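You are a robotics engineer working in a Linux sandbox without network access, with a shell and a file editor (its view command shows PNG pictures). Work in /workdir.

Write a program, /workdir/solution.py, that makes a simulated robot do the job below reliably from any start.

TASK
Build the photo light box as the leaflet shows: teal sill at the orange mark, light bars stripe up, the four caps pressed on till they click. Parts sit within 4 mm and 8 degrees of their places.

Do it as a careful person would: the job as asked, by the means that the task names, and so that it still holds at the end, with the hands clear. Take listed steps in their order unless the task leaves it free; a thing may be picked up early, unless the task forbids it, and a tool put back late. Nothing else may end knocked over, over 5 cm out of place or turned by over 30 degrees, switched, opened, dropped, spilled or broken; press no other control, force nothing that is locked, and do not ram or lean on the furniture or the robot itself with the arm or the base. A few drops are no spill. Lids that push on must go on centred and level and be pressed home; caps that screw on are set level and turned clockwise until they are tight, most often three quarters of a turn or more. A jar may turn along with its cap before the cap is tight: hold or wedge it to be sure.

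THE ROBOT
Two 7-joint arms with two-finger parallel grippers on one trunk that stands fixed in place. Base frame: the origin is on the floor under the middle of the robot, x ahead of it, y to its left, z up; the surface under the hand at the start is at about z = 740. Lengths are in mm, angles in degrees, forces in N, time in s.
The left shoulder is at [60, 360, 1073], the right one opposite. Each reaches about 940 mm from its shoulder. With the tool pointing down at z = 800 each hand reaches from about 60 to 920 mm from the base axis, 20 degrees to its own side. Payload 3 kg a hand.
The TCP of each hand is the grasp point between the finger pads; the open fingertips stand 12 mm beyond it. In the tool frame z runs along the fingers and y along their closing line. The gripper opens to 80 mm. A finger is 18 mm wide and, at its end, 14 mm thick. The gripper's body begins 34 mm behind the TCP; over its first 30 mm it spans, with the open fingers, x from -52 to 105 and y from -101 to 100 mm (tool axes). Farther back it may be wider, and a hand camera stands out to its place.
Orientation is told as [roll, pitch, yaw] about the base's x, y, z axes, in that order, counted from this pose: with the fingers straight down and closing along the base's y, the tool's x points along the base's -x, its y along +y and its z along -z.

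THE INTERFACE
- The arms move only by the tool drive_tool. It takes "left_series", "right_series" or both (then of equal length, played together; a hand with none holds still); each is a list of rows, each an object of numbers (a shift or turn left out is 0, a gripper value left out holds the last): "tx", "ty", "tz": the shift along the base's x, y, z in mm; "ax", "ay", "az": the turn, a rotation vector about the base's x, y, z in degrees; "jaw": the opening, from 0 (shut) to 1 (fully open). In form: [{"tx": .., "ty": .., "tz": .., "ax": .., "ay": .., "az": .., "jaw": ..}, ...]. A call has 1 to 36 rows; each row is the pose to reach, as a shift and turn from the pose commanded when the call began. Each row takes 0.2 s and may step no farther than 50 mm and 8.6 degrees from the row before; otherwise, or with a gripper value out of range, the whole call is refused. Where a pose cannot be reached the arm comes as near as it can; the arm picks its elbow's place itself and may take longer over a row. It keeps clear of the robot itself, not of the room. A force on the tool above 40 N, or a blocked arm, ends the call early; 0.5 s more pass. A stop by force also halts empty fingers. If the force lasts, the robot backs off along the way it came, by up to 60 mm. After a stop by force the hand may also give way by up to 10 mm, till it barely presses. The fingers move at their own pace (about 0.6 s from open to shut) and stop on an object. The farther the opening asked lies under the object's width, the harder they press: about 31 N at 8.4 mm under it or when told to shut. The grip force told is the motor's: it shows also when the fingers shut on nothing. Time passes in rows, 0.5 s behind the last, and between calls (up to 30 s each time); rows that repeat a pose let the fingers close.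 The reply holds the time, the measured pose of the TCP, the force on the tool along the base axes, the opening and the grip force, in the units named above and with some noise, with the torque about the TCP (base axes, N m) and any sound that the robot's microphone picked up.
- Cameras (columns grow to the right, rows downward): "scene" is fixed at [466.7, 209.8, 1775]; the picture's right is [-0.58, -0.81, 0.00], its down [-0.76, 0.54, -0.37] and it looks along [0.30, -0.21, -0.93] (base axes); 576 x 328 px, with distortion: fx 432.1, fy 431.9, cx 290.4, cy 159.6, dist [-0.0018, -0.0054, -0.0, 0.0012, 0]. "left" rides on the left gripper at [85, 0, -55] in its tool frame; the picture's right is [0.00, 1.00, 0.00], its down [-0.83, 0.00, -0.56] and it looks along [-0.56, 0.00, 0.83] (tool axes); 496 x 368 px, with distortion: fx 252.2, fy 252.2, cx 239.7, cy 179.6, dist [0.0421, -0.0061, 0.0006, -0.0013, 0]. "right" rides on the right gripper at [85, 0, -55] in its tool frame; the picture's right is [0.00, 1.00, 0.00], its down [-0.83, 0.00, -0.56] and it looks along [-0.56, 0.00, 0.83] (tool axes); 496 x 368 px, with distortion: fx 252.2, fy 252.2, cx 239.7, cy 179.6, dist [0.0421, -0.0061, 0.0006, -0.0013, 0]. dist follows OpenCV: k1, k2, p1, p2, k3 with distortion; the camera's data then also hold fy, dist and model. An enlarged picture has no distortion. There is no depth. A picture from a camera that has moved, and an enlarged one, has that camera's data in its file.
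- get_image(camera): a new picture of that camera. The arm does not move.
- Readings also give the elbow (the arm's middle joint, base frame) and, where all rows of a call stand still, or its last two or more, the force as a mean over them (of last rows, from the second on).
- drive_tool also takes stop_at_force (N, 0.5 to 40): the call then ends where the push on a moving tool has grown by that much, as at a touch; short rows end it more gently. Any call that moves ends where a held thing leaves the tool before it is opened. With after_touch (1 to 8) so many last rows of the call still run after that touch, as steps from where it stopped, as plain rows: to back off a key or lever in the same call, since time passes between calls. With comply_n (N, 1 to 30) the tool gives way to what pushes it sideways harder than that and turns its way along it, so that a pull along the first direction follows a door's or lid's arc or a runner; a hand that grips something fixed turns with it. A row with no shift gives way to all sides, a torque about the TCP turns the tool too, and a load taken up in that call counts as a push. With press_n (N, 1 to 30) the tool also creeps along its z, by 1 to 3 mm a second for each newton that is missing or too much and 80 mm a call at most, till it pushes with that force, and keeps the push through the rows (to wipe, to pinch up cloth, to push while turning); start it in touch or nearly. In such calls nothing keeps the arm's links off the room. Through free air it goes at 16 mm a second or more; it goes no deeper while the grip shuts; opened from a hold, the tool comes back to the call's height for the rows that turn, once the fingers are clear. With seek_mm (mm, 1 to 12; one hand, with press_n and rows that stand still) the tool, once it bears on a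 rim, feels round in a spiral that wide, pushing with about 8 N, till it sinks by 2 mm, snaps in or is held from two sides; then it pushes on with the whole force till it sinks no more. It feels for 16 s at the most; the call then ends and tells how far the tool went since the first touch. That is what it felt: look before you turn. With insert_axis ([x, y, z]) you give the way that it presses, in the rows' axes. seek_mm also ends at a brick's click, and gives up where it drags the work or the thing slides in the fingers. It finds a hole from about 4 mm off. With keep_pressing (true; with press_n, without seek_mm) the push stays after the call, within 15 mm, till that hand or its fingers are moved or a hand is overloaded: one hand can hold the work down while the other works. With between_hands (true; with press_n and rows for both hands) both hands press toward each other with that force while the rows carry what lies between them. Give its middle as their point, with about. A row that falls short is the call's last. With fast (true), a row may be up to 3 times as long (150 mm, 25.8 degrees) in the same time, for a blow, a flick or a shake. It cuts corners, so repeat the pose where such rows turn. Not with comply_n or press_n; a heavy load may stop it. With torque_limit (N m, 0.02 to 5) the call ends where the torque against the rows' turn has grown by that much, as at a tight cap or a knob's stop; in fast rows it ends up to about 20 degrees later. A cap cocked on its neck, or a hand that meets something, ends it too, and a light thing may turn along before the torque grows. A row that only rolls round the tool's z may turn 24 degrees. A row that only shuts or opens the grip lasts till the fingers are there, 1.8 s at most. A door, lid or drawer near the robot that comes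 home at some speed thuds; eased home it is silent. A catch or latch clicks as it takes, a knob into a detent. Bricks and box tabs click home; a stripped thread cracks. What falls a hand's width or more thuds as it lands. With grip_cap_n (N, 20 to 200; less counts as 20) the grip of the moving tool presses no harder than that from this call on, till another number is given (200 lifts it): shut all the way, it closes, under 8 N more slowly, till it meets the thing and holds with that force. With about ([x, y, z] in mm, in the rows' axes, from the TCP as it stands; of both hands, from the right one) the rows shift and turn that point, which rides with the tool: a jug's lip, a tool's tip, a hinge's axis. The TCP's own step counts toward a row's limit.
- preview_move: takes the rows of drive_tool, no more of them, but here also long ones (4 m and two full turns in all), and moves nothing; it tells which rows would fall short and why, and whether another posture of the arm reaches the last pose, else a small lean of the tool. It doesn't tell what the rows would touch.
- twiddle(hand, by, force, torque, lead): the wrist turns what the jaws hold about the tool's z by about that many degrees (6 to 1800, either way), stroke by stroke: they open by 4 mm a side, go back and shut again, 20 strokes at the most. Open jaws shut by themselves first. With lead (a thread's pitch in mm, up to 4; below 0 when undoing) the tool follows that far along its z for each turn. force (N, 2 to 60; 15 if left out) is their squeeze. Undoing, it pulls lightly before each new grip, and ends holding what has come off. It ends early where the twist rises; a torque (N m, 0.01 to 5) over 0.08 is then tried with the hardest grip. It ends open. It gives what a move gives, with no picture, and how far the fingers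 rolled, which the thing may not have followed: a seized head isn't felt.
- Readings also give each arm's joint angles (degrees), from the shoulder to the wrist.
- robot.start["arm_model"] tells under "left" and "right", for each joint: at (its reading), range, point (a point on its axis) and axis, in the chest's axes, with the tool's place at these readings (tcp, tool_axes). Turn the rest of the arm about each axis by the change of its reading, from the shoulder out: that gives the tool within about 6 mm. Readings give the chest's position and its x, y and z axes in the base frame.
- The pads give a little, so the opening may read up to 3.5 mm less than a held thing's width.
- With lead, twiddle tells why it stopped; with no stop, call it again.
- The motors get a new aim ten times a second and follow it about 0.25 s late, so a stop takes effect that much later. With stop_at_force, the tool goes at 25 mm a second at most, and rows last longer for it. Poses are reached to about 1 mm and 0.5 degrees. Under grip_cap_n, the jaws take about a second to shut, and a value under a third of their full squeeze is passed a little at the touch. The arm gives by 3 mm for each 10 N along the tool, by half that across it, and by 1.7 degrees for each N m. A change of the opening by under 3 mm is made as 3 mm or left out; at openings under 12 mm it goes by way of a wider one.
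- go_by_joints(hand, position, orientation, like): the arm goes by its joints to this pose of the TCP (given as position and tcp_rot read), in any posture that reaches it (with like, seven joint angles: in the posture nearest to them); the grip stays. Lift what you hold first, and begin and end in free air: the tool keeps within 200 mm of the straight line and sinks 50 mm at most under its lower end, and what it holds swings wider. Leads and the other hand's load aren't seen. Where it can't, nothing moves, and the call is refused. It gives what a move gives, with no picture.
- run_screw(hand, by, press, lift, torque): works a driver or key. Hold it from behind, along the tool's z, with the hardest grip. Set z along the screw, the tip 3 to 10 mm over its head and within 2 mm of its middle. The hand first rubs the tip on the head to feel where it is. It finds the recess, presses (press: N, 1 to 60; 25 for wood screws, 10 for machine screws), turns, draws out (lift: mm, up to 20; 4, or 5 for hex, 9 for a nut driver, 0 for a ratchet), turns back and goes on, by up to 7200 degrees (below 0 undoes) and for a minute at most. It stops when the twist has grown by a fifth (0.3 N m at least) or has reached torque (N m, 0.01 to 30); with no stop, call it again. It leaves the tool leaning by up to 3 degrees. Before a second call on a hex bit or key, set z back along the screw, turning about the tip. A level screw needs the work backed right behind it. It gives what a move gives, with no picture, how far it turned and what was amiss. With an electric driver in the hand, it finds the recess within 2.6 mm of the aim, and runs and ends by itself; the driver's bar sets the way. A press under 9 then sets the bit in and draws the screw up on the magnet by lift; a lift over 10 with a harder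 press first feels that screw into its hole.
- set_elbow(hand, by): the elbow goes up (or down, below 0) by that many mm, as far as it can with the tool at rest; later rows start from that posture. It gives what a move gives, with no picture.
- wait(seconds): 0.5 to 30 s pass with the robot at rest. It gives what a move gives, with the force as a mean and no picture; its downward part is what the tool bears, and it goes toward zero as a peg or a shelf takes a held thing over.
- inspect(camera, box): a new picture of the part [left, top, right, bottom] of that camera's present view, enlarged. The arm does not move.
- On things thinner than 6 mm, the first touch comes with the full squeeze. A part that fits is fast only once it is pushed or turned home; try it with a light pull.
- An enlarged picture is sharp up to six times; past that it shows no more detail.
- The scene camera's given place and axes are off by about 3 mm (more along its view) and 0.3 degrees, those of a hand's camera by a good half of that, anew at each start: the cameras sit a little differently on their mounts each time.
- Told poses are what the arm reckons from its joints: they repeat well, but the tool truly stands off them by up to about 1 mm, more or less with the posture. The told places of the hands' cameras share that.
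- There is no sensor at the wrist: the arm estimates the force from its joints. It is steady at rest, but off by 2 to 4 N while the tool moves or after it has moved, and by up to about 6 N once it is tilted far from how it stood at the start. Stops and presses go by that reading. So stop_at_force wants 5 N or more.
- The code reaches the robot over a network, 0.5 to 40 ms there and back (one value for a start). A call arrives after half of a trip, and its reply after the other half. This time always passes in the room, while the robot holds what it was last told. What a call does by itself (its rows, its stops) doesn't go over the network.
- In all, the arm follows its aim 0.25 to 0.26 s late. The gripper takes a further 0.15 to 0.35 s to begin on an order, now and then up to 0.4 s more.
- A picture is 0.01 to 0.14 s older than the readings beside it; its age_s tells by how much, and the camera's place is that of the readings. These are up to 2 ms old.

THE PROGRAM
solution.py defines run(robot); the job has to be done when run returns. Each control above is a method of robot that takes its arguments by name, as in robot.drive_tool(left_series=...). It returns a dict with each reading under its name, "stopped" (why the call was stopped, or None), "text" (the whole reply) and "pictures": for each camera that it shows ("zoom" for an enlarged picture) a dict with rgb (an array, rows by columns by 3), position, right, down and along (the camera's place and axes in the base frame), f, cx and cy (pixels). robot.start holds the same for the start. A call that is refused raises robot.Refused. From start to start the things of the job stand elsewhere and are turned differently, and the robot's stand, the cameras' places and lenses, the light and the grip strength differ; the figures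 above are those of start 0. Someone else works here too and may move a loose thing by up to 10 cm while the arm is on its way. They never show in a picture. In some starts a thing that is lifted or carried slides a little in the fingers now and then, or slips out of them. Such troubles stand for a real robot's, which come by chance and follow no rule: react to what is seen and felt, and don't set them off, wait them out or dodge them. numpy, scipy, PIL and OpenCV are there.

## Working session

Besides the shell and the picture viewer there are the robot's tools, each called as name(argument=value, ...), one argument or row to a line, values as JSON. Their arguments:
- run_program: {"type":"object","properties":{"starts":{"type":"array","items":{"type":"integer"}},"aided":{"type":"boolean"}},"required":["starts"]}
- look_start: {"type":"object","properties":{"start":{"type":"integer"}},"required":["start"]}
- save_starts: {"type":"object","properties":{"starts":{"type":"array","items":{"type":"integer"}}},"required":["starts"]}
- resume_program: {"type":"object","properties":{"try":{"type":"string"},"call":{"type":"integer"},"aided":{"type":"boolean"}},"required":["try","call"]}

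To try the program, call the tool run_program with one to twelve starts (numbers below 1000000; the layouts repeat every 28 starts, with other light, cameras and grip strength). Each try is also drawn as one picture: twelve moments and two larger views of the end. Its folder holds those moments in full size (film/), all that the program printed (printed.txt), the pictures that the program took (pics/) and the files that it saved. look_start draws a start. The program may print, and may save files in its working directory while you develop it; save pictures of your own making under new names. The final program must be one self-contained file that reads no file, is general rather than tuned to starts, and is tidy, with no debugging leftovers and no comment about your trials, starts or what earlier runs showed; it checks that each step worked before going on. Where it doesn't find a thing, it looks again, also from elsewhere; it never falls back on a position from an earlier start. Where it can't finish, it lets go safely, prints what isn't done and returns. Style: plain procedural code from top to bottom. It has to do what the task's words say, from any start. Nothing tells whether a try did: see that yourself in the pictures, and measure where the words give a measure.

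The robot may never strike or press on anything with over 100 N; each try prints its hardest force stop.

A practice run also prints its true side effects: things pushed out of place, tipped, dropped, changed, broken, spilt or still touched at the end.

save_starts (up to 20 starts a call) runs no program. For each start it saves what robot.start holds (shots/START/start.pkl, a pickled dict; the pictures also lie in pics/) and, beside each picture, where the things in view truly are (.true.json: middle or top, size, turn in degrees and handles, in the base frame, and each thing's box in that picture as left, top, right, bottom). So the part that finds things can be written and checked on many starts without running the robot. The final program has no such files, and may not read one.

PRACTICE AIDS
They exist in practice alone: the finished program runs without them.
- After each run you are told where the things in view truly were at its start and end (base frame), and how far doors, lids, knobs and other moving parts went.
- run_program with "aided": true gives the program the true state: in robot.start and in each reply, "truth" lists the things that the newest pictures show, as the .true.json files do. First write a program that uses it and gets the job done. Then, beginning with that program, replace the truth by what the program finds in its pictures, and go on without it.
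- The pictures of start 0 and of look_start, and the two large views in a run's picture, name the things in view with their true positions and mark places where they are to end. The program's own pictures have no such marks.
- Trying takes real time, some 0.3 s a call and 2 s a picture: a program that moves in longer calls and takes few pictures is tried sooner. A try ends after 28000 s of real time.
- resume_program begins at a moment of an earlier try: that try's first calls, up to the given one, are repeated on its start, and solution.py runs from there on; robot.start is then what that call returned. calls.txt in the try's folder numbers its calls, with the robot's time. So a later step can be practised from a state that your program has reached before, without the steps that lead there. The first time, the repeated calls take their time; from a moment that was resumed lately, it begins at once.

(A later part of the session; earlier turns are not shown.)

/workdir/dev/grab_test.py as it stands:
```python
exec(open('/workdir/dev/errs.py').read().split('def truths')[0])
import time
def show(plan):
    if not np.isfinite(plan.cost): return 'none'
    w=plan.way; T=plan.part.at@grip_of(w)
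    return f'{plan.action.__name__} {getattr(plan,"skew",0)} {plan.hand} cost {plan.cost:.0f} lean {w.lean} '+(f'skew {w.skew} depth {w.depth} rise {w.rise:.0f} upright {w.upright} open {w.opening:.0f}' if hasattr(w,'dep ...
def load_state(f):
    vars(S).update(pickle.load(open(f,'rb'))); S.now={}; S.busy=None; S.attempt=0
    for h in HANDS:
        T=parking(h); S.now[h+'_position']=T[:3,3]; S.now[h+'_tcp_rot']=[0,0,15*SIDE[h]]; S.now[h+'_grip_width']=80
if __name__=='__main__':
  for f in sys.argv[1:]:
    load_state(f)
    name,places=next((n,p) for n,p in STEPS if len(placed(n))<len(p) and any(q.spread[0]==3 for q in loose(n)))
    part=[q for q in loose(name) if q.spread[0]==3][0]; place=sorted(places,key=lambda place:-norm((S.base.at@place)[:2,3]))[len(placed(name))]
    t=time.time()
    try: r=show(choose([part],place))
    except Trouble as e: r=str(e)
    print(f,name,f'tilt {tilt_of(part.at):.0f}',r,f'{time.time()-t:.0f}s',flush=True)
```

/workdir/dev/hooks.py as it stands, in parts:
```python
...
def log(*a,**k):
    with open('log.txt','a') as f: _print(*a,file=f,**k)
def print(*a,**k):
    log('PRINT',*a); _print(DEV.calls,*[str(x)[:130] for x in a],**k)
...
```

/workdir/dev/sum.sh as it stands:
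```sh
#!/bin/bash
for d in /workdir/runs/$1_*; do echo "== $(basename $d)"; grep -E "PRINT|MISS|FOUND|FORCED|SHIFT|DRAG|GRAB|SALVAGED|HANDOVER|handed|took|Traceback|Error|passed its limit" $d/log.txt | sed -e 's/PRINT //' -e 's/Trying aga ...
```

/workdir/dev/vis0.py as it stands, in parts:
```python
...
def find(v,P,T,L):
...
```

run_program(
  starts=[210,211,212,213,214,215],
  aided=true,
)

```text
start 210: the program ran to its end; ended at 621 s after 505 calls; force stops 0; side effects: none; picture: runs/052_start210/film.png
truly, at the start (base frame, mm): light box base middle [717.0, -42.0, 762.0], turned -82.0 degrees; show plinth middle [678.0, 171.0, 759.0], turned 21.0 degrees; grooved post middle [842.0, 144.0, 827.0], turned -97.0 degrees; grooved post middle [834.0, -207.0, 827.0], turned -85.0 degrees; grooved post middle [773.0, 153.0, 827.0], turned -97.0 degrees; grooved post middle [764.0, -212.0, 827.0], turned -85.0 degrees; backdrop panel middle [865.0, 310.0, 800.0], turned -97.0 degrees; diffuser panel middle [810.0, 317.0, 800.0], turned -97.0 degrees; diffuser panel middle [756.0, 323.0, 800.0], turned -97.0 degrees; front sill middle [704.0, 330.0, 762.0], turned -97.0 degrees; side rail middle [654.0, 315.0, 760.0], turned -97.0 degrees; light bar middle [636.0, -336.0, 761.0], turned -85.0 degrees; side rail middle [602.0, 321.0, 760.0], turned -97.0 degrees; light bar middle [584.0, -340.0, 761.0], turned -85.0 degrees; diffuser roof middle [804.0, -367.0, 761.0], turned -85.0 degrees; corner cap middle [675.0, -222.0, 755.0], turned -91.0 degrees
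truly, at the end (base frame, mm): light box base middle [649.0, -3.0, 762.0], turned -83.0 degrees; show plinth middle [678.0, 171.0, 759.0], turned 21.0 degrees; grooved post middle [565.0, 62.0, 825.0], turned -83.0 degrees; grooved post middle [584.0, -87.0, 825.0], turned -83.0 degrees; grooved post middle [714.0, 80.0, 825.0], turned -83.0 degrees; grooved post middle [733.0, -68.0, 825.0], turned -83.0 degrees; backdrop panel middle [873.0, 309.0, 763.0], turned -97.0 degrees; diffuser panel middle [640.0, 71.0, 824.0], turned 7.0 degrees; diffuser panel middle [659.0, -78.0, 824.0], turned -173.0 degrees; front sill middle [704.0, 330.0, 762.0], turned -97.0 degrees; side rail middle [654.0, 315.0, 760.0], turned -97.0 degrees; light bar middle [636.0, -336.0, 761.0], turned -85.0 degrees; side rail middle [602.0, 321.0, 760.0], turned -97.0 degrees; light bar middle [584.0, -340.0, 761.0], turned -85.0 degrees; diffuser roof middle [804.0, -367.0, 761.0], turned -85.0 degrees; corner cap middle [675.0, -222.0, 755.0], turned -91.0 degrees
501 The light box is built.

start 211: the program ran to its end; ended at 717 s after 579 calls; force stops 1, the hardest at 40 N; side effects: none; picture: runs/052_start211/film.png
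truly, at the start (base frame, mm): light box base middle [714.0, -84.0, 762.0], turned -83.0 degrees; show plinth middle [725.0, 87.0, 759.0], turned 84.0 degrees; grooved post middle [850.0, 76.0, 827.0], turned -95.0 degrees; grooved post middle [855.0, -248.0, 827.0], turned -90.0 degrees; grooved post middle [781.0, 83.0, 827.0], turned -95.0 degrees; grooved post middle [785.0, -248.0, 827.0], turned -90.0 degrees; backdrop panel middle [868.0, 242.0, 800.0], turned -95.0 degrees; diffuser panel middle [813.0, 247.0, 800.0], turned -95.0 degrees; diffuser panel middle [759.0, 252.0, 800.0], turned -95.0 degrees; front sill middle [707.0, 257.0, 762.0], turned -95.0 degrees; side rail middle [657.0, 241.0, 760.0], turned -95.0 degrees; light bar middle [647.0, -360.0, 761.0], turned -90.0 degrees; side rail middle [605.0, 246.0, 760.0], turned -95.0 degrees; light bar middle [595.0, -360.0, 761.0], turned -90.0 degrees; diffuser roof middle [812.0, -405.0, 761.0], turned -90.0 degrees; corner cap middle [729.0, -292.0, 755.0], turned -57.0 degrees
truly, at the end (base frame, mm): light box base middle [650.0, -66.0, 762.0], turned -81.0 degrees; show plinth middle [725.0, 87.0, 759.0], turned 84.0 degrees; grooved post middle [564.0, -3.0, 825.0], turned -81.0 degrees; grooved post middle [588.0, -152.0, 825.0], turned -81.0 degrees; grooved post middle [712.0, 20.0, 825.0], turned -81.0 degrees; grooved post middle [736.0, -128.0, 825.0], turned -81.0 degrees; backdrop panel middle [724.0, -55.0, 824.0], turned -81.0 degrees; diffuser panel middle [663.0, -140.0, 824.0], turned 9.0 degrees; diffuser panel middle [638.0, 9.0, 824.0], turned 9.0 degrees; front sill middle [707.0, 257.0, 762.0], turned -95.0 degrees; side rail middle [657.0, 241.0, 760.0], turned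 -95.0 degrees; light bar middle [647.0, -360.0, 761.0], turned -90.0 degrees; side rail middle [605.0, 246.0, 760.0], turned -95.0 degrees; light bar middle [595.0, -360.0, 761.0], turned -90.0 degrees; diffuser roof middle [812.0, -405.0, 761.0], turned -90.0 degrees; corner cap middle [729.0, -292.0, 755.0], turned -57.0 degrees
574 The light box is built.

start 212: the program ran to its end; ended at 1107 s after 980 calls; force stops 1, the hardest at 46 N; side effects: none; picture: runs/052_start212/film.png
truly, at the start (base frame, mm): light box base middle [744.0, -142.0, 762.0], turned -100.0 degrees; show plinth middle [703.0, 56.0, 759.0], turned -97.0 degrees; grooved post middle [850.0, 26.0, 827.0], turned -97.0 degrees; grooved post middle [855.0, -298.0, 827.0], turned -90.0 degrees; grooved post middle [781.0, 35.0, 827.0], turned -97.0 degrees; grooved post middle [785.0, -298.0, 827.0], turned -90.0 degrees; backdrop panel middle [872.0, 192.0, 800.0], turned -97.0 degrees; diffuser panel middle [817.0, 198.0, 800.0], turned -97.0 degrees; diffuser panel middle [763.0, 205.0, 800.0], turned -97.0 degrees; front sill middle [711.0, 211.0, 762.0], turned -97.0 degrees; side rail middle [661.0, 196.0, 760.0], turned -97.0 degrees; light bar middle [647.0, -410.0, 761.0], turned -90.0 degrees; side rail middle [609.0, 202.0, 760.0], turned -97.0 degrees; light bar middle [595.0, -410.0, 761.0], turned -90.0 degrees; diffuser roof middle [812.0, -455.0, 761.0], turned -90.0 degrees; corner cap middle [746.0, -321.0, 755.0], turned -61.0 degrees
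truly, at the end (base frame, mm): light box base middle [649.0, -97.0, 762.0], turned -107.0 degrees; show plinth middle [703.0, 56.0, 759.0], turned -97.0 degrees; grooved post middle [598.0, -4.0, 825.0], turned -107.0 degrees; grooved post middle [556.0, -147.0, 825.0], turned -106.0 degrees; grooved post middle [742.0, -47.0, 825.0], turned -107.0 degrees; grooved post middle [700.0, -190.0, 825.0], turned -107.0 degrees; backdrop panel middle [941.0, 238.0, 746.0], turned -98.0 degrees; diffuser panel middle [628.0, -169.0, 824.0], turned 163.0 degrees; diffuser panel middle [671.0, -26.0, 824.0], turned -17.0 degrees; front sill middle [711.0, 211.0, 762.0], turned -97.0 degrees; side rail middle [661.0, 196.0, 760.0], turned -97.0 degrees; light bar middle [647.0, -410.0, 761.0], turned -90.0 degrees; side rail middle [609.0, 202.0, 760.0], turned -97.0 degrees; light bar middle [595.0, -410.0, 761.0], turned -90.0 degrees; diffuser roof middle [812.0, -455.0, 761.0], turned -90.0 degrees; corner cap middle [746.0, -321.0, 755.0], turned -61.0 degrees
976 The light box is built.

start 213: the program ran to its end; ended at 555 s after 453 calls; force stops 0; side effects: none; picture: runs/052_start213/film.png
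truly, at the start (base frame, mm): light box base middle [672.0, -95.0, 762.0], turned 99.0 degrees; show plinth middle [568.0, 94.0, 758.0], turned 155.0 degrees; grooved post middle [852.0, 74.0, 827.0], turned -92.0 degrees; grooved post middle [848.0, -265.0, 827.0], turned -87.0 degrees; grooved post middle [782.0, 76.0, 827.0], turned -92.0 degrees; grooved post middle [778.0, -269.0, 827.0], turned -87.0 degrees; backdrop panel middle [860.0, 241.0, 800.0], turned -92.0 degrees; diffuser panel middle [805.0, 242.0, 800.0], turned -92.0 degrees; diffuser panel middle [750.0, 244.0, 800.0], turned -92.0 degrees; front sill middle [698.0, 246.0, 762.0], turned -92.0 degrees; side rail middle [649.0, 226.0, 760.0], turned -92.0 degrees; light bar middle [647.0, -388.0, 761.0], turned -87.0 degrees; side rail middle [597.0, 228.0, 760.0], turned -92.0 degrees; light bar middle [595.0, -391.0, 761.0], turned -87.0 degrees; diffuser roof middle [804.0, -469.0, 758.0], turned -85.0 degrees; corner cap middle [696.0, -285.0, 755.0], turned -87.0 degrees
truly, at the end (base frame, mm): light box base middle [653.0, -78.0, 762.0], turned 100.0 degrees; show plinth middle [568.0, 94.0, 758.0], turned 155.0 degrees; grooved post middle [566.0, -17.0, 825.0], turned -170.0 degrees; grooved post middle [714.0, 9.0, 825.0], turned -80.0 degrees; grooved post middle [592.0, -165.0, 825.0], turned -170.0 degrees; grooved post middle [740.0, -138.0, 825.0], turned -80.0 degrees; backdrop panel middle [579.0, -91.0, 824.0], turned -80.0 degrees; diffuser panel middle [666.0, -151.0, 824.0], turned 10.0 degrees; diffuser panel middle [640.0, -3.0, 824.0], turned 10.0 degrees; front sill middle [698.0, 245.0, 762.0], turned -92.0 degrees; side rail middle [678.0, 225.0, 752.0],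 turned -91.0 degrees; light bar middle [647.0, -388.0, 761.0], turned -87.0 degrees; side rail middle [597.0, 228.0, 760.0], turned -92.0 degrees; light bar middle [595.0, -391.0, 761.0], turned -87.0 degrees; diffuser roof middle [804.0, -469.0, 758.0], turned -85.0 degrees; corner cap middle [696.0, -285.0, 755.0], turned -87.0 degrees
449 The light box is built.

start 214: the program ran to its end; ended at 1138 s after 921 calls; force stops 0; side effects: none; picture: runs/052_start214/film.png
truly, at the start (base frame, mm): light box base middle [740.0, 8.0, 762.0], turned -87.0 degrees; show plinth middle [748.0, 176.0, 759.0], turned -90.0 degrees; grooved post middle [898.0, 165.0, 827.0], turned -90.0 degrees; grooved post middle [886.0, -158.0, 827.0], turned -85.0 degrees; grooved post middle [828.0, 165.0, 827.0], turned -90.0 degrees; grooved post middle [816.0, -164.0, 827.0], turned -85.0 degrees; backdrop panel middle [899.0, 332.0, 800.0], turned -90.0 degrees; diffuser panel middle [844.0, 332.0, 800.0], turned -90.0 degrees; diffuser panel middle [789.0, 332.0, 800.0], turned -90.0 degrees; front sill middle [737.0, 331.0, 762.0], turned -90.0 degrees; side rail middle [689.0, 310.0, 760.0], turned -90.0 degrees; light bar middle [688.0, -287.0, 761.0], turned -85.0 degrees; side rail middle [637.0, 310.0, 760.0], turned -90.0 degrees; light bar middle [636.0, -291.0, 761.0], turned -85.0 degrees; diffuser roof middle [858.0, -384.0, 758.0], turned 102.0 degrees; corner cap middle [775.0, -177.0, 755.0], turned -101.0 degrees
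truly, at the end (base frame, mm): light box base middle [681.0, 21.0, 762.0], turned -85.0 degrees; show plinth middle [754.0, 176.0, 759.0], turned -90.0 degrees; grooved post middle [599.0, 89.0, 825.0], turned -85.0 degrees; grooved post middle [613.0, -60.0, 825.0], turned -85.0 degrees; grooved post middle [749.0, 103.0, 825.0], turned -85.0 degrees; grooved post middle [762.0, -47.0, 825.0], turned -84.0 degrees; backdrop panel middle [950.0, 351.0, 755.0], turned -90.0 degrees; diffuser panel middle [797.0, 334.0, 766.0], turned -90.0 degrees; diffuser panel middle [676.0, 315.0, 764.0], turned -100.0 degrees; front sill middle [746.0, 332.0, 762.0], turned -90.0 degrees; side rail middle [689.0, 308.0, 760.0], turned -92.0 degrees; light bar middle [688.0, -287.0, 761.0], turned -85.0 degrees; side rail middle [626.0, 309.0, 752.0], turned -90.0 degrees; light bar middle [636.0, -291.0, 761.0], turned -85.0 degrees; diffuser roof middle [858.0, -384.0, 758.0], turned 102.0 degrees; corner cap middle [775.0, -177.0, 755.0], turned -101.0 degrees
917 The light box is built.

start 215: the program ran to its end; ended at 394 s after 268 calls; force stops 0; side effects: none; picture: runs/052_start215/film.png
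truly, at the start (base frame, mm): light box base middle [707.0, -42.0, 762.0], turned -95.0 degrees; show plinth middle [714.0, 172.0, 759.0], turned 91.0 degrees; grooved post middle [855.0, 118.0, 827.0], turned -90.0 degrees; grooved post middle [857.0, -205.0, 827.0], turned -90.0 degrees; grooved post middle [785.0, 118.0, 827.0], turned -90.0 degrees; grooved post middle [787.0, -205.0, 827.0], turned -90.0 degrees; backdrop panel middle [857.0, 285.0, 800.0], turned -90.0 degrees; diffuser panel middle [802.0, 285.0, 800.0], turned -90.0 degrees; diffuser panel middle [747.0, 285.0, 800.0], turned -90.0 degrees; front sill middle [695.0, 285.0, 762.0], turned -90.0 degrees; side rail middle [647.0, 264.0, 760.0], turned -90.0 degrees; light bar middle [649.0, -317.0, 761.0], turned -90.0 degrees; side rail middle [595.0, 264.0, 760.0], turned -90.0 degrees; light bar middle [597.0, -317.0, 761.0], turned -90.0 degrees; diffuser roof middle [818.0, -433.0, 758.0], turned -75.0 degrees; corner cap middle [749.0, -234.0, 755.0], turned 60.0 degrees
truly, at the end (base frame, mm): light box base middle [658.0, -27.0, 762.0], turned -97.0 degrees; show plinth middle [714.0, 172.0, 759.0], turned 91.0 degrees; grooved post middle [804.0, 2.0, 749.0], turned 64.0 degrees; grooved post middle [593.0, 57.0, 825.0], turned -97.0 degrees; grooved post middle [742.0, 38.0, 825.0], turned -97.0 degrees; grooved post middle [723.0, -111.0, 825.0], turned -97.0 degrees; backdrop panel middle [857.0, 285.0, 800.0], turned -90.0 degrees; diffuser panel middle [802.0, 285.0, 800.0], turned -90.0 degrees; diffuser panel middle [747.0, 285.0, 800.0], turned -90.0 degrees; front sill middle [695.0, 285.0, 762.0], turned -90.0 degrees; side rail middle [647.0, 264.0, 760.0], turned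 -90.0 degrees; light bar middle [649.0, -317.0, 761.0], turned -90.0 degrees; side rail middle [595.0, 264.0, 760.0], turned -90.0 degrees; light bar middle [597.0, -317.0, 761.0], turned -90.0 degrees; diffuser roof middle [818.0, -433.0, 758.0], turned -75.0 degrees; corner cap middle [749.0, -234.0, 755.0], turned 60.0 degrees
264 Stopped, as stuck. Not yet in place: post, backdrop, diffuser.
```

```bash
cd /workdir && dev/sum.sh 052
```

```text
== 052_start210
FORCED DROP backdrop 3 225
FOUND backdrop [872.22 309.59 763.78] tilt 90 20s ('err', ([-0.78,  0.59,  0.78]), 90)
  choose took 22s
FOUND backdrop [872.49 309.7  764.1 ] tilt 91 22s ('err', ([-0.51,  0.7 ,  1.1 ]), 90)
  choose took 22s
stuck 296
FORCED DROP diffuser 7 310
FOUND diffuser [759.55 322.33 801.06] tilt 1 22s ('err', ([-0.45,  0.33,  1.06]), 1)
  choose took 5s
FORCED DROP diffuser 5 405
FOUND diffuser [746.17 322.83 768.52] tilt 77 18s ('err', ([-0.83, -0.17,  0.52]), 77)
GRAB diffuser left cost 13 skew -60 lean 20 depth 12 rise 77 upright True open 43 tooltilt 26 edge [692.87 312.24 780.58] call 442
SALVAGED 466
The light box is built.
== 052_start211
FORCED DROP backdrop 3 229
FOUND backdrop [871.32 240.94 763.62] tilt 90 23s ('err', ([ 0.32, -0.06,  0.62]), 90)
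  choose took 15s
DRAG backdrop left by [ 7.81 44.32  0.  ] open 0 tooltilt 18 call 267
FOUND backdrop [881.38 247.3  767.88] tilt 78 43s ('err', ([-16.62,   7.3 ,  10.88]), 72)
GRAB backdrop left cost 33 skew 55 lean -20 depth 7 rise 115 upright False open 31 tooltilt 38 edge [855.27 322.24 771.7 ] call 342
again 345 the left arm was stopped: stopped in row 13 (left hand): the arm was blocked; the commanded pose is now the measured one
GRAB backdrop left cost 34 skew 55 lean -20 depth 7 rise 115 upright False open 31 tooltilt 38 edge [855.27 322.24 771.7 ] call 347
  STOP 350 stopped in row 3 (left hand): the force on the tool passed its limit at 40 N (the readings are from after the stop)
again 350 the left arm was stopped: stopped in row 3 (left hand): the force on the tool passed its limit at 40 N (the readings are from after the stop
  choose took 6s
GRAB backdrop left cost 42 skew 55 lean -20 depth 7 rise 115 upright False open 31 tooltilt 38 edge [855.27 322.24 771.7 ] call 352
again 357 the left arm was stopped: stopped in row 8 (left hand): the arm was blocked; the commanded pose is now the measured one
  choose took 12s
DRAG backdrop left by [-7.81 44.32  0.  ] open 0 tooltilt 36 call 359
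FOUND backdrop [906.96 283.07 756.59] tilt 73 36s ('err', ([-0.04,  0.07,  0.59]), 73)
GRAB backdrop left cost 20 skew -55 lean -20 depth 12 rise 69 upright True open 38 tooltilt 26 edge [862.4  343.13 772.19] call 434
SALVAGED 457
The light box is built.
== 052_start212
   MISS 207
again 208 the post did not go in
FORCED DROP backdrop 7 247
FOUND backdrop [901.97 223.6  775.  ] tilt 67 81s ('err', ([-13.03,  -2.4 ,  20.  ]), 106)
GRAB backdrop left cost 14 skew 25 lean 20 depth 17 rise 37 upright True open 24 tooltilt 43 edge [862.28 283.61 800.68] call 380
again 386 the backdrop is not where it was
FOUND backdrop [914.78 226.19 755.54] tilt 73 38s ('err', ([-0.22,  0.19,  0.54]), 106)
  choose took 6s
GRAB backdrop left cost 20 skew 55 lean 0 depth 17 rise 70 upright True open 41 tooltilt 18 edge [879.68 292.36 770.55] call 455
  STOP 460 stopped in row 7 (left hand): the force on the tool passed its limit at 46 N (the readings are from after the stop)
again 460 the left arm was stopped: stopped in row 7 (left hand): the force on the tool passed its limit at 46 N (the readings are from after the stop
  choose took 5s
GRAB backdrop left cost 24 skew -50 lean -20 depth 17 rise 67 upright True open 40 tooltilt 30 edge [879.77 292.27 769.35] call 462
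again 467 the backdrop is not where it was
FOUND backdrop [ 633.5  -422.28  748.27] tilt 93 68s ('err', ([-309.5 , -658.28,    2.27]), 95)
  choose took 10s
FOUND backdrop [ 641.22 -415.91  743.94] tilt 89 59s ('err', ([-301.78, -651.91,   -2.06]), 95)
  choose took 5s
stuck 723
again 771 the diffuser is not where it was
FOUND diffuser [922.49 292.93 791.4 ] tilt 34 31s ('err', ([-14.51,  13.93,  37.4 ]), 90)
GRAB diffuser left cost 11 skew -55 lean -20 depth 17 rise 11 upright True open 45 tooltilt 31 edge [930.53 257.61 833.66] call 840
again 844 the diffuser is not where it was
FOUND diffuser [937.54 278.12 753.04] tilt 91 15s ('err', ([ 0.54, -0.88, -0.96]), 90)
GRAB diffuser left cost 23 skew 65 lean 0 depth 7 rise 95 upright True open 33 tooltilt 28 edge [874.75 290.42 758.57] call 877
again 898 the diffuser is not where it was
FOUND diffuser [742.53 201.09 770.76] tilt 77 15s ('err', ([-0.47,  0.09,  0.76]), 77)
GRAB diffuser left cost 16 skew 50 lean 0 depth 12 rise 70 upright True open 31 tooltilt 27 edge [689.54 188.64 782.42] call 931
SALVAGED 953
The light box is built.
== 052_start213
FORCED DROP backdrop 4 230
FOUND backdrop [856.71 242.12 800.69] tilt 7 24s ('err', ([-0.29,  0.12,  0.69]), 7)
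  choose took 8s
FORCED DROP diffuser 5 362
FOUND diffuser [686.04 192.96 776.45] tilt 78 19s ('err', ([0.04, 0.96, 0.45]), 102)
GRAB diffuser left cost 10 skew 50 lean 0 depth 17 rise 71 upright True open 37 tooltilt 28 edge [736.04 231.93 786.76] call 400
SALVAGED 426
The light box is built.
== 052_start214
   MISS 191
again 192 the post did not go in
FORCED DROP backdrop 6 263
FOUND backdrop [948.27 351.65 754.62] tilt 75 21s ('err', ([ 0.27,  0.65, -0.38]), 105)
  choose took 6s
FOUND backdrop [948.34 351.82 754.71] tilt 74 22s ('err', ([ 0.34,  0.82, -0.29]), 105)
stuck 333
FORCED DROP diffuser 7 347
FOUND diffuser [735.36 332.32 776.51] tilt 78 20s ('err', ([0.36, 0.32, 0.51]), 102)
FORCED DROP diffuser 5 398
FOUND diffuser [792.8  332.48 752.92] tilt 85 20s ('err', ([ -2.2 ,  -2.52, -14.08]), 69)
  choose took 9s
GRAB diffuser left cost 11 skew 60 lean 0 depth 17 rise 78 upright True open 47 tooltilt 18 edge [786.63 333.17 787.79] call 435
again 439 the diffuser is not where it was
FOUND diffuser [704.93 333.8  772.21] tilt 77 19s ('err', ([1.93, 1.8 , 2.21]), 101)
  choose took 7s
GRAB diffuser left cost 12 skew 55 lean 0 depth 12 rise 74 upright True open 34 tooltilt 22 edge [755.59 353.67 783.92] call 475
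again 481 the diffuser is not where it was
FOUND diffuser [698.33 331.58 758.12] tilt 81 15s ('err', ([  1.33,  -0.42, -13.88]), 97)
  choose took 12s
DRAG diffuser left by [-45.   0.   0.] open 0 tooltilt 0 call 514
FOUND diffuser [686.5  332.11 765.74] tilt 90 17s ('err', ([0.5 , 0.11, 0.74]), 90)
  choose took 6s
GRAB diffuser left cost 34 skew 60 lean 0 depth 7 rise 121 upright False open 30 tooltilt 30 edge [660.99 401.66 765.23] call 555
again 567 the diffuser is not where it was
FOUND diffuser [684.74 317.77 766.02] tilt 89 16s ('err', ([-0.26,  0.77,  1.02]), 90)
  choose took 6s
GRAB diffuser left cost 43 skew 65 lean 0 depth 7 rise 126 upright False open 33 tooltilt 25 edge [714.29 385.71 766.12] call 603
again 615 the diffuser is not where it was
GAVE UP ('diffuser',) 615
FOUND diffuser [681.87 308.29 765.35] tilt 90 16s ('err', ([0.87, 0.29, 0.35]), 90)
  choose took 6s
GRAB diffuser left cost 23 skew 65 lean 0 depth 7 rise 95 upright True open 33 tooltilt 25 edge [729.15 248.28 765.92] call 655
again 667 the diffuser is not where it was
FOUND diffuser [667.73 313.59 764.94] tilt 86 16s ('err', ([ 0.73,  0.59, -0.06]), 94)
  choose took 7s
GRAB diffuser left cost 19 skew 65 lean 0 depth 7 rise 99 upright True open 33 tooltilt 29 edge [612.57 307.21 761.01] call 703
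again 715 the diffuser is not where it was
FOUND diffuser [681.62 313.51 764.72] tilt 85 16s ('err', ([ 0.62,  0.51, -0.28]), 95)
  choose took 6s
GRAB diffuser left cost 51 skew -65 lean 0 depth 7 rise 100 upright True open 33 tooltilt 30 edge [622.4  265.44 760.33] call 751
again 757 the diffuser is not where it was
FOUND diffuser [681.75 313.62 765.44] tilt 89 16s ('err', ([0.75, 0.62, 0.44]), 91)
  choose took 7s
GRAB diffuser left cost 47 skew 65 lean 0 depth 7 rise 97 upright True open 33 tooltilt 26 edge [624.99 283.58 764.11] call 793
again 811 the diffuser is not where it was
FOUND diffuser [692.69 316.39 766.12] tilt 89 15s ('err', ([-0.31,  0.39,  0.12]), 91)
  choose took 7s
GRAB diffuser left cost 38 skew 60 lean 0 depth 7 rise 120 upright False open 30 tooltilt 30 edge [718.23 385.94 766.62] call 847
again 862 the diffuser is not where it was
FOUND diffuser [688.14 309.68 766.13] tilt 89 16s ('err', ([0.14, 0.68, 1.13]), 90)
  choose took 7s
GRAB diffuser left cost 35 skew 65 lean 0 depth 7 rise 94 upright True open 33 tooltilt 24 edge [737.23 251.15 767.07] call 898
again 911 the diffuser is not where it was
GAVE UP ('diffuser',) 911
The light box is built.
== 052_start215
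FOUND post [802.92  -0.1  749.12] tilt 90 100s ('err', ([-1.08, -2.1 ,  0.12]), 90)
FOUND post [802.82   0.01 749.23] tilt 90 99s ('err', ([-1.18, -1.99,  0.23]), 90)
stuck 264
GAVE UP ('post',) 264
Stopped, as stuck. Not yet in place: post, backdrop, diffuser.
```

```bash
cd /workdir && grep -A7 "^GRAB" runs/052_start214/log.txt | cut -c1-170 | sed -n '25,200p' | grep -v "checkpoint\|^--\|FOUND"; awk '($1>=560 && $1<=568)||($1>=608&&$1<=616)||($1>=660&&$1<=668)||($1>=708&&$1<=716)' runs/052_start214/joints.txt | cut -c1-200
```

```text
GRAB diffuser left cost 43 skew 65 lean 0 depth 7 rise 126 upright False open 33 tooltilt 25 edge [714.29 385.71 766.12] call 603
  fit155 measure sup 0.88 at [631.86 319.88 764.42] d [ 0.87  0.61 -0.44] [-0.68 -0.   -0.01]
  fit156 measure sup 0.94 at [631.57 320.2  764.61] d [-0.3  -0.19 -0.31] [-0.03  0.22  0.09]
  fit157 measure sup 0.86 at [631.72 320.07 764.57] d [-0.18 -0.15 -0.16] [-0.02  0.11  0.07]
PRINT again 615 the diffuser is not where it was
PRINT GAVE UP ('diffuser',) 615
GRAB diffuser left cost 23 skew 65 lean 0 depth 7 rise 95 upright True open 33 tooltilt 25 edge [729.15 248.28 765.92] call 655
  fit158 measure sup 0.84 at [733.12 304.21 765.93] d [-0.56  0.3   1.09] [0.48 0.39 0.1 ]
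  fit159 measure sup 0.78 at [732.79 304.4  765.99] d [-0.16  0.07  0.34] [-0.18  0.12 -0.05]
  fit160 measure sup 0.78 at [733.13 304.08 765.65] d [ 0.12 -0.28 -0.02] [-0.31 -0.11  0.07]
PRINT again 667 the diffuser is not where it was
GRAB diffuser left cost 19 skew 65 lean 0 depth 7 rise 99 upright True open 33 tooltilt 29 edge [612.57 307.21 761.01] call 703
  fit161 measure sup 0.87 at [616.28 324.75 760.6 ] d [-0.58 -0.64 -0.31] [-0.06  0.28  0.54]
  fit162 measure sup 0.62 at [616.55 325.56 760.72] d [0.85 0.1  0.1 ] [ 0.11 -0.37 -0.36]
  fit163 measure sup 0.73 at [616.38 324.79 760.53] d [ 0.06 -0.07  0.09] [ 0.   -0.04 -0.08]
PRINT again 715 the diffuser is not where it was
GRAB diffuser left cost 51 skew -65 lean 0 depth 7 rise 100 upright True open 33 tooltilt 30 edge [622.4  265.44 760.33] call 751
  fit164 measure sup 0.95 at [629.29 319.49 759.98] d [ 1.01  0.34 -0.38] [ 0.08 -0.2   0.53]
  STOP 757 stopped in row 6 (left hand): the force on the tool changed by as much as was asked
PRINT again 757 the diffuser is not where it was
  choose took 7s
GRAB diffuser left cost 47 skew 65 lean 0 depth 7 rise 97 upright True open 33 tooltilt 26 edge [624.99 283.58 764.11] call 793
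  fit165 measure sup 0.70 at [629.41 320.54 763.  ] d [-0.22  1.1  -0.34] [0.45 0.21 0.76]
  STOP 805 stopped in row 6 (left hand): the force on the tool changed by as much as was asked
  fit166 measure sup 0.57 at [629.6  320.84 763.38] d [-0.32 -0.37  0.16] [-0.05 -0.07 -0.11]
  fit167 measure sup 0.62 at [629.52 320.66 763.47] d [-0.14 -0.46  0.12] [-0.16 -0.   -0.2 ]
PRINT again 811 the diffuser is not where it was
GRAB diffuser left cost 38 skew 60 lean 0 depth 7 rise 120 upright False open 30 tooltilt 30 edge [718.23 385.94 766.62] call 847
  fit168 measure sup 0.68 at [638.9  316.19 764.66] d [-0.12 -0.09 -1.3 ] [ 0.46 -0.08  0.09]
  fit169 measure sup 0.89 at [639.54 316.17 764.64] d [-0.02 -0.03  0.64] [ 0.2  -0.06  0.04]
  fit170 measure sup 0.63 at [639.67 315.84 764.29] d [-0.35 -0.38  0.76] [ 0.04  0.09 -0.14]
PRINT again 862 the diffuser is not where it was
GRAB diffuser left cost 35 skew 65 lean 0 depth 7 rise 94 upright True open 33 tooltilt 24 edge [737.23 251.15 767.07] call 898
  fit171 measure sup 0.93 at [635.23 312.63 765.09] d [-0.2  -0.33 -0.5 ] [ 0.31  0.09 -0.16]
  fit172 measure sup 0.81 at [634.8  312.61 765.01] d [-0.05 -0.08 -0.43] [ 0.24 -0.2   0.07]
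  fit173 measure sup 0.82 at [635.14 312.65 765.09] d [ 0.01  0.01 -0.1 ] [ 0.11 -0.03  0.03]
PRINT again 911 the diffuser is not where it was
PRINT GAVE UP ('diffuser',) 911
PRINT The light box is built.
560 drive_tool [660.4, 409.9, 789.4] [-30.2, -0.4, 0.2] [-17.3, 38.4, 7.0, 108.1, 36.4, 45.9, -40.1] [0.5, 0.4, 0.6] 29.2
561 drive_tool [660.3, 400.1, 772.7] [-30.2, -0.4, 0.2] [-16.8, 40.4, 7.7, 107.9, 37.1, 43.9, -40.4] [2.4, -0.4, 0.2] 29.2
563 drive_tool [660.2, 400.1, 772.7] [-30.2, -0.4, 0.2] [-16.8, 40.4, 7.7, 107.9, 37.1, 43.9, -40.4] [0.2, 0.0, -0.7] 0.0
564 drive_tool [660.6, 400.2, 844.0] [-30.2, -0.4, 0.2] [-16.7, 31.6, 7.0, 110.4, 35.3, 49.5, -36.5] [2.3, 0.1, -1.2] 0.0
565 drive_tool [660.6, 400.7, 893.1] [-30.2, -0.4, 0.2] [-16.8, 26.3, 6.6, 110.8, 33.9, 53.8, -33.6] [3.0, 0.3, -1.3] 0.0
566 drive_tool [660.5, 400.6, 892.9] [-30.2, -0.4, 0.2] [-16.8, 26.3, 6.6, 110.8, 33.9, 53.8, -33.6] [3.0, 0.3, -1.1] 0.0
567 drive_tool [660.5, 400.6, 893.3] [-30.2, -0.4, 0.2] [-16.8, 26.3, 6.6, 110.8, 33.9, 53.9, -33.6] [3.8, -0.3, -0.9] 19.0
568 wait [660.5, 400.5, 893.3] [-30.2, -0.4, 0.2] [-16.8, 26.3, 6.6, 110.8, 33.9, 53.9, -33.6] [3.8, -0.3, -0.9] 19.0
608 drive_tool [714.3, 389.9, 789.3] [-25.4, -0.5, -3.3] [-15.2, 44.8, 8.9, 96.6, 25.9, 47.1, -31.1] [1.1, -0.5, 0.1] 33.8
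609 drive_tool [713.8, 382.6, 772.4] [-25.3, -0.5, -3.2] [-14.6, 46.6, 9.1, 96.3, 26.1, 45.3, -31.2] [0.7, 1.9, -0.7] 33.8
611 drive_tool [714.6, 383.2, 774.4] [-25.3, -0.5, -3.3] [-14.7, 46.4, 9.1, 96.2, 26.1, 45.5, -31.2] [1.3, -0.1, 5.1] 0.0
612 drive_tool [713.7, 381.9, 842.8] [-25.3, -0.5, -3.2] [-14.8, 38.4, 8.9, 98.8, 25.4, 50.6, -28.5] [3.0, -1.5, -3.8] 0.0
613 drive_tool [713.2, 381.6, 897.9] [-25.3, -0.5, -3.3] [-15.0, 32.9, 8.8, 99.1, 24.7, 55.4, -26.2] [2.0, -1.3, -0.3] 0.0
614 drive_tool [713.2, 381.6, 897.8] [-25.3, -0.5, -3.3] [-15.0, 32.9, 8.8, 99.1, 24.7, 55.4, -26.2] [2.1, -1.4, -0.3] 0.0
615 drive_tool [713.2, 381.6, 897.8] [-25.3, -0.5, -3.3] [-15.0, 32.9, 8.8, 99.1, 24.7, 55.4, -26.2] [2.1, -1.3, -0.3] 19.0
616 wait [713.2, 381.5, 897.8] [-25.3, -0.5, -3.3] [-15.0, 32.9, 8.8, 99.1, 24.7, 55.4, -26.2] [2.1, -1.3, -0.3] 19.0
660 drive_tool [733.8, 248.0, 791.4] [-24.2, -0.4, -94.6] [1.2, 62.7, 13.1, 60.0, -9.2, 82.5, -81.8] [-0.4, -1.4, -0.7] 33.5
661 drive_tool [725.4, 249.6, 773.5] [-24.2, -0.4, -94.6] [0.7, 62.3, 13.0, 63.6, -9.4, 79.4, -81.6] [2.4, -1.7, -0.4] 33.5
663 drive_tool [725.2, 249.5, 772.8] [-24.2, -0.4, -94.6] [0.7, 62.3, 13.0, 63.6, -9.4, 79.3, -81.6] [0.4, -1.0, -0.5] 0.0
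664 drive_tool [724.9, 249.2, 844.3] [-24.2, -0.4, -94.6] [0.1, 55.1, 13.9, 65.8, -8.6, 84.3, -81.5] [0.7, -2.2, -2.7] 0.0
665 drive_tool [725.1, 249.5, 867.7] [-24.2, -0.4, -94.6] [0.0, 53.3, 14.1, 65.6, -8.3, 86.4, -81.5] [0.3, -2.2, -1.8] 0.0
666 drive_tool [725.0, 249.5, 867.4] [-24.2, -0.4, -94.6] [0.0, 53.3, 14.1, 65.6, -8.3, 86.4, -81.5] [0.4, -2.1, -1.8] 0.0
667 drive_tool [725.1, 249.5, 867.5] [-24.2, -0.4, -94.6] [0.0, 53.3, 14.1, 65.6, -8.3, 86.4, -81.5] [0.4, -2.1, -1.8] 19.0
668 wait [725.0, 249.5, 867.5] [-24.2, -0.4, -94.6] [0.0, 53.3, 14.1, 65.6, -8.3, 86.4, -81.5] [0.4, -2.1, -1.8] 19.0
708 drive_tool [605.6, 307.9, 785.0] [-29.0, -1.4, 77.5] [-15.7, 35.8, 26.2, 137.8, 29.8, -23.1, 48.6] [3.0, 1.9, -1.8] 33.2
709 drive_tool [614.6, 305.6, 767.5] [-28.9, -1.4, 77.5] [-14.5, 39.4, 25.1, 134.9, 29.4, -23.8, 48.2] [3.4, -1.2, -1.8] 33.2
711 drive_tool [614.2, 305.9, 767.7] [-29.0, -1.5, 77.5] [-14.5, 39.4, 25.1, 134.9, 29.5, -23.9, 48.2] [0.5, -2.2, -0.6] 0.0
712 drive_tool [614.6, 306.1, 838.7] [-29.0, -1.4, 77.5] [-11.4, 25.8, 23.0, 139.0, 34.6, -14.9, 48.2] [3.4, 2.3, -0.7] 0.0
713 drive_tool [614.4, 306.3, 866.6] [-29.0, -1.4, 77.5] [-7.9, 20.4, 19.8, 140.0, 36.7, -10.5, 48.3] [2.5, 0.0, -4.1] 0.0
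714 drive_tool [614.5, 306.3, 866.5] [-29.0, -1.4, 77.5] [-7.9, 20.4, 19.7, 140.0, 36.7, -10.6, 48.3] [2.4, 0.0, -4.2] 0.0
715 drive_tool [614.5, 306.2, 866.5] [-29.0, -1.4, 77.5] [-7.9, 20.4, 19.7, 140.0, 36.7, -10.6, 48.3] [2.4, -0.1, -4.1] 19.0
716 wait [614.5, 306.2, 866.6] [-29.0, -1.4, 77.5] [-7.9, 20.4, 19.7, 140.0, 36.7, -10.6, 48.3] [2.4, 0.0, -4.1] 19.0
```

```bash
cd /workdir && cat > dev/grab_stats.py <<'E'
import glob,re,sys
rows=[]
for d in sorted(glob.glob('runs/*/log.txt')):
    L=open(d).read().split('\n'); tilt=None
    for i,l in enumerate(L):
        if l.startswith('FOUND'): m=re.search(r'tilt (\d+)',l); tilt=int(m.group(1)); err=l[l.find('err'):][12:60]
        if l.startswith('GRAB') and l.split()[1] in ('backdrop','diffuser'):
            w=l.split(); out='?'; n=0
            for k in L[i+1:]:
                n+=' measure sup' in k
                if k.startswith(('HANDOVER','SALVAGED')): out='OK'; break
                if k.startswith('PRINT'): out=('FAIL(pinch) ' if n==3 else f'fail(n={n}) ')+k[6:60]; break
            g=lambda s:w[w.index(s)+1]
            rows.append((abs(int(g('skew'))),int(g('depth')),g('lean'),g('tooltilt'),tilt,d.split('/')[1],g('call'),out))
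for r in sorted(rows): print(*r)
E
python3 dev/grab_stats.py
```

```text
Traceback (most recent call last):
  File "/workdir/dev/grab_stats.py", line 15, in <module>
    for r in sorted(rows): print(*r)
             ~~~~~~^^^^^^
TypeError: '<' not supported between instances of 'NoneType' and 'int'
```

```bash
cd /workdir && sed -i 's/tilt=None/tilt=-1/' dev/grab_stats.py && python3 dev/grab_stats.py
```

```text
20 17 20 56 83 037_start140 388 fail(n=2) again 396 the diffuser is not where it was
25 17 -20 55 84 028_start60 281 fail(n=1) again the diffuser is not where it was
25 17 20 43 67 052_start212 380 fail(n=1) again 386 the backdrop is not where it was
30 17 0 2 31 037_start140 493 fail(n=1) again 497 the diffuser is not where it was
35 12 0 29 64 028_start61 224 OK
45 7 0 40 78 037_start145 505 fail(n=1) again 508 the diffuser is not where it was
45 17 0 33 78 037_start145 430 OK
50 12 0 27 77 052_start212 931 OK
50 12 0 35 83 037_start145 538 fail(n=4) again 557 the diffuser is not where it was
50 17 -20 30 73 052_start212 462 fail(n=1) again 467 the backdrop is not where it was
50 17 0 28 78 052_start213 400 OK
50 17 0 43 90 028_start56 460 FAIL(pinch) again the left arm fell short
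55 7 -20 38 78 052_start211 342 fail(n=0) again 345 the left arm was stopped: stopped in row 13 
55 7 -20 38 78 052_start211 347 fail(n=0) again 350 the left arm was stopped: stopped in row 3 (
55 7 -20 38 78 052_start211 352 fail(n=1) again 357 the left arm was stopped: stopped in row 8 (
55 12 -20 26 73 052_start211 434 OK
55 12 0 22 77 052_start214 475 fail(n=1) again 481 the diffuser is not where it was
55 12 0 28 83 028_start56 390 OK
55 17 -20 31 34 052_start212 840 fail(n=1) again 844 the diffuser is not where it was
55 17 0 18 73 052_start212 455 fail(n=1) again 460 the left arm was stopped: stopped in row 7 (
55 17 0 30 83 028_start61 427 OK
60 7 0 28 92 035_start56 442 FAIL(pinch) Trying again: the backdrop is not where it was.
60 7 0 30 89 052_start214 847 FAIL(pinch) again 862 the diffuser is not where it was
60 7 0 30 90 037_start145 587 FAIL(pinch) again 598 the diffuser is not where it was
60 7 0 30 90 052_start214 555 FAIL(pinch) again 567 the diffuser is not where it was
60 12 0 18 91 028_start56 357 fail(n=1) again the diffuser is not where it was
60 12 0 32 89 037_start140 761 OK
60 12 0 32 90 028_start61 378 fail(n=4) again the diffuser is not where it was
60 12 20 23 73 048_start206 343 OK
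60 12 20 26 77 052_start210 442 OK
60 17 0 18 85 052_start214 435 fail(n=1) again 439 the diffuser is not where it was
60 17 0 37 78 037_start144 367 OK
65 7 -20 31 87 028_start56 509 OK
65 7 -20 32 92 035_start56 277 fail(n=2) Trying again: the backdrop is not where it was.
65 7 0 19 83 028_start56 429 fail(n=1) again the diffuser is not where it was
65 7 0 24 89 052_start214 898 FAIL(pinch) again 911 the diffuser is not where it was
65 7 0 25 89 052_start214 603 FAIL(pinch) again 615 the diffuser is not where it was
65 7 0 25 90 028_start57 373 OK
65 7 0 25 90 028_start59 371 OK
65 7 0 25 90 035_start56 485 OK
65 7 0 25 90 037_start140 527 FAIL(pinch) again 538 the diffuser is not where it was
65 7 0 25 90 037_start140 602 FAIL(pinch) again 613 the diffuser is not where it was
65 7 0 25 90 037_start140 643 FAIL(pinch) again 655 the diffuser is not where it was
65 7 0 25 90 037_start140 685 FAIL(pinch) again 697 the diffuser is not where it was
65 7 0 25 90 037_start145 628 OK
65 7 0 25 90 042_start206 466 FAIL(pinch) Trying again: the diffuser is not where it was.
65 7 0 25 90 042_start206 514 FAIL(pinch) Trying again: the diffuser is not where it was.
65 7 0 25 90 042_start206 563 FAIL(pinch) Trying again: the diffuser is not where it was.
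65 7 0 25 90 042_start206 611 FAIL(pinch) Trying again: the diffuser is not where it was.
65 7 0 25 90 042_start206 661 FAIL(pinch) Trying again: the diffuser is not where it was.
65 7 0 25 90 042_start206 710 FAIL(pinch) Trying again: the diffuser is not where it was.
65 7 0 25 90 042_start206 758 FAIL(pinch) Trying again: the diffuser is not where it was.
65 7 0 25 90 042_start206 806 FAIL(pinch) Trying again: the diffuser is not where it was.
65 7 0 25 90 042_start206 854 FAIL(pinch) Trying again: the diffuser is not where it was.
65 7 0 25 90 042_start206 902 FAIL(pinch) Trying again: the diffuser is not where it was.
65 7 0 25 90 042_start206 950 FAIL(pinch) Trying again: the diffuser is not where it was.
65 7 0 25 90 052_start214 655 FAIL(pinch) again 667 the diffuser is not where it was
65 7 0 26 89 052_start214 793 FAIL(pinch) again 811 the diffuser is not where it was
65 7 0 27 90 028_start59 436 FAIL(pinch) again the diffuser is not where it was
65 7 0 28 91 052_start212 877 fail(n=4) again 898 the diffuser is not where it was
65 7 0 29 86 052_start214 703 FAIL(pinch) again 715 the diffuser is not where it was
65 7 0 30 85 052_start214 751 fail(n=1) again 757 the diffuser is not where it was
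65 12 0 30 7 028_start60 507 fail(n=4) again the diffuser is not where it was
65 12 0 34 -1 049_start206 492 fail(n=1) Trying again: the diffuser is not where it was.
65 12 0 34 68 048_start206 490 OK
65 17 -20 21 78 028_start57 454 fail(n=1) again the diffuser is not where it was
65 17 -20 22 78 028_start57 489 fail(n=1) again the diffuser is not where it was
65 17 0 32 -1 050_start144 369 OK
```

```bash
cd /workdir && grep -v "^  fit" runs/052_start215/log.txt | cut -c1-160; cat dev/map.py | head -30; ls runs/052_start215/*.pkl
```

```text
PLAN post left 0.1 0 [  0.   0. 125.] 0 0
   lowered [-0.14  0.17 -0.  ] [-0.3, 0.6, 7.0]
== checkpoint post call 123 t 133.6
PLAN post right 0.1 0 [  0.   0. 125.] 0 0
  STOP 150 stopped in row 19 (right hand): the force on the tool changed by as much as was asked
   lowered [-0.48  0.05  1.01] [0.5, 0.7, 0.7]
== checkpoint post call 154 t 169.4
PLAN post right 0.5 -10 [  0.   0. 125.] 0 0
   lowered [-0.54  0.55  0.07] [-1.1, -0.3, 4.7]
== checkpoint post call 180 t 202.2
PLAN post left 1.2 -20 [  0.   0. 125.] 0 0
  STOP 195 stopped in row 14 (left hand): the held thing left the tool
  TEXT 195 heard: thud
PRINT again 195 the post slipped out of the fingers
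== checkpoint lost post call 197 t 226.9
FOUND post [802.92  -0.1  749.12] tilt 90 100s ('err', array([-1.08, -2.1 ,  0.12]), 90)
== checkpoint found post call 231 t 280.2
== checkpoint lost post call 231 t 280.2
FOUND post [802.82   0.01 749.23] tilt 90 99s ('err', array([-1.18, -1.99,  0.23]), 90)
== checkpoint found post call 264 t 360.3
PRINT stuck 264
PRINT GAVE UP ('post',) 264
== checkpoint gave up call 264 t 360.3
PRINT Stopped, as stuck. Not yet in place: post, backdrop, diffuser.
exec(open('/workdir/dev/grab_test.py').read().split("if __name__")[0])
def draw(f,size=400):
    load_state(f); P=[q for q in S.parts if q.spread[0]==3 and q.place is None]; c=P[-1].at[:2,3] if P else S.base.at[:2,3]
    c=(c+S.base.at[:2,3]*0.3)/1.3; im=np.full((size,size,3),235,np.uint8); k=size/520
    def poly(solid,col,t):
        p=(corners([solid])[:,:2]-c)[:,::-1]*-k+size/2; cv2.polylines(im,[cv2.convexHull((p*16).astype(np.int32))],True,col,t,cv2.LINE_AA,4)
    for s in S.furniture[1:]: poly(s,(90,150,180),1)
    for q in S.parts:
        for s in moved(q.at,KINDS[q.kind].solids): poly(s,(0,0,255) if any(q is p for p in P) else (0,0,0),1)
    for h in HANDS:
        cv2.circle(im,tuple(((S.shoulder[h][:2]-c)[::-1]*-k+size/2).astype(int).tolist()),int(790*k),(0,160,0),1)
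    cv2.putText(im,f[5:-4][-22:]+' '+' '.join(f'{p.kind} {tilt_of(p.at):.0f} z{(p.at@KINDS[p.kind].solids[0][0])[2,3]:.0f}' for p in P),(2,12),0,0.38,(255,0,255),1); return im
ims=[draw(f) for f in sys.argv[1:]]; n=min(4,len(ims)); ims+=[ims[0]*0]*(-len(ims)%n)
cv2.imwrite('/tmp/m.png',np.vstack([np.hstack(ims[i:i+n]) for i in range(0,len(ims),n)]))
runs/052_start215/lost_197_post.pkl
runs/052_start215/lost_231_post.pkl
runs/052_start215/state_123.pkl
runs/052_start215/state_154.pkl
runs/052_start215/state_180.pkl
runs/052_start215/state_197.pkl
runs/052_start215/state_231.pkl
runs/052_start215/state_264.pkl
```

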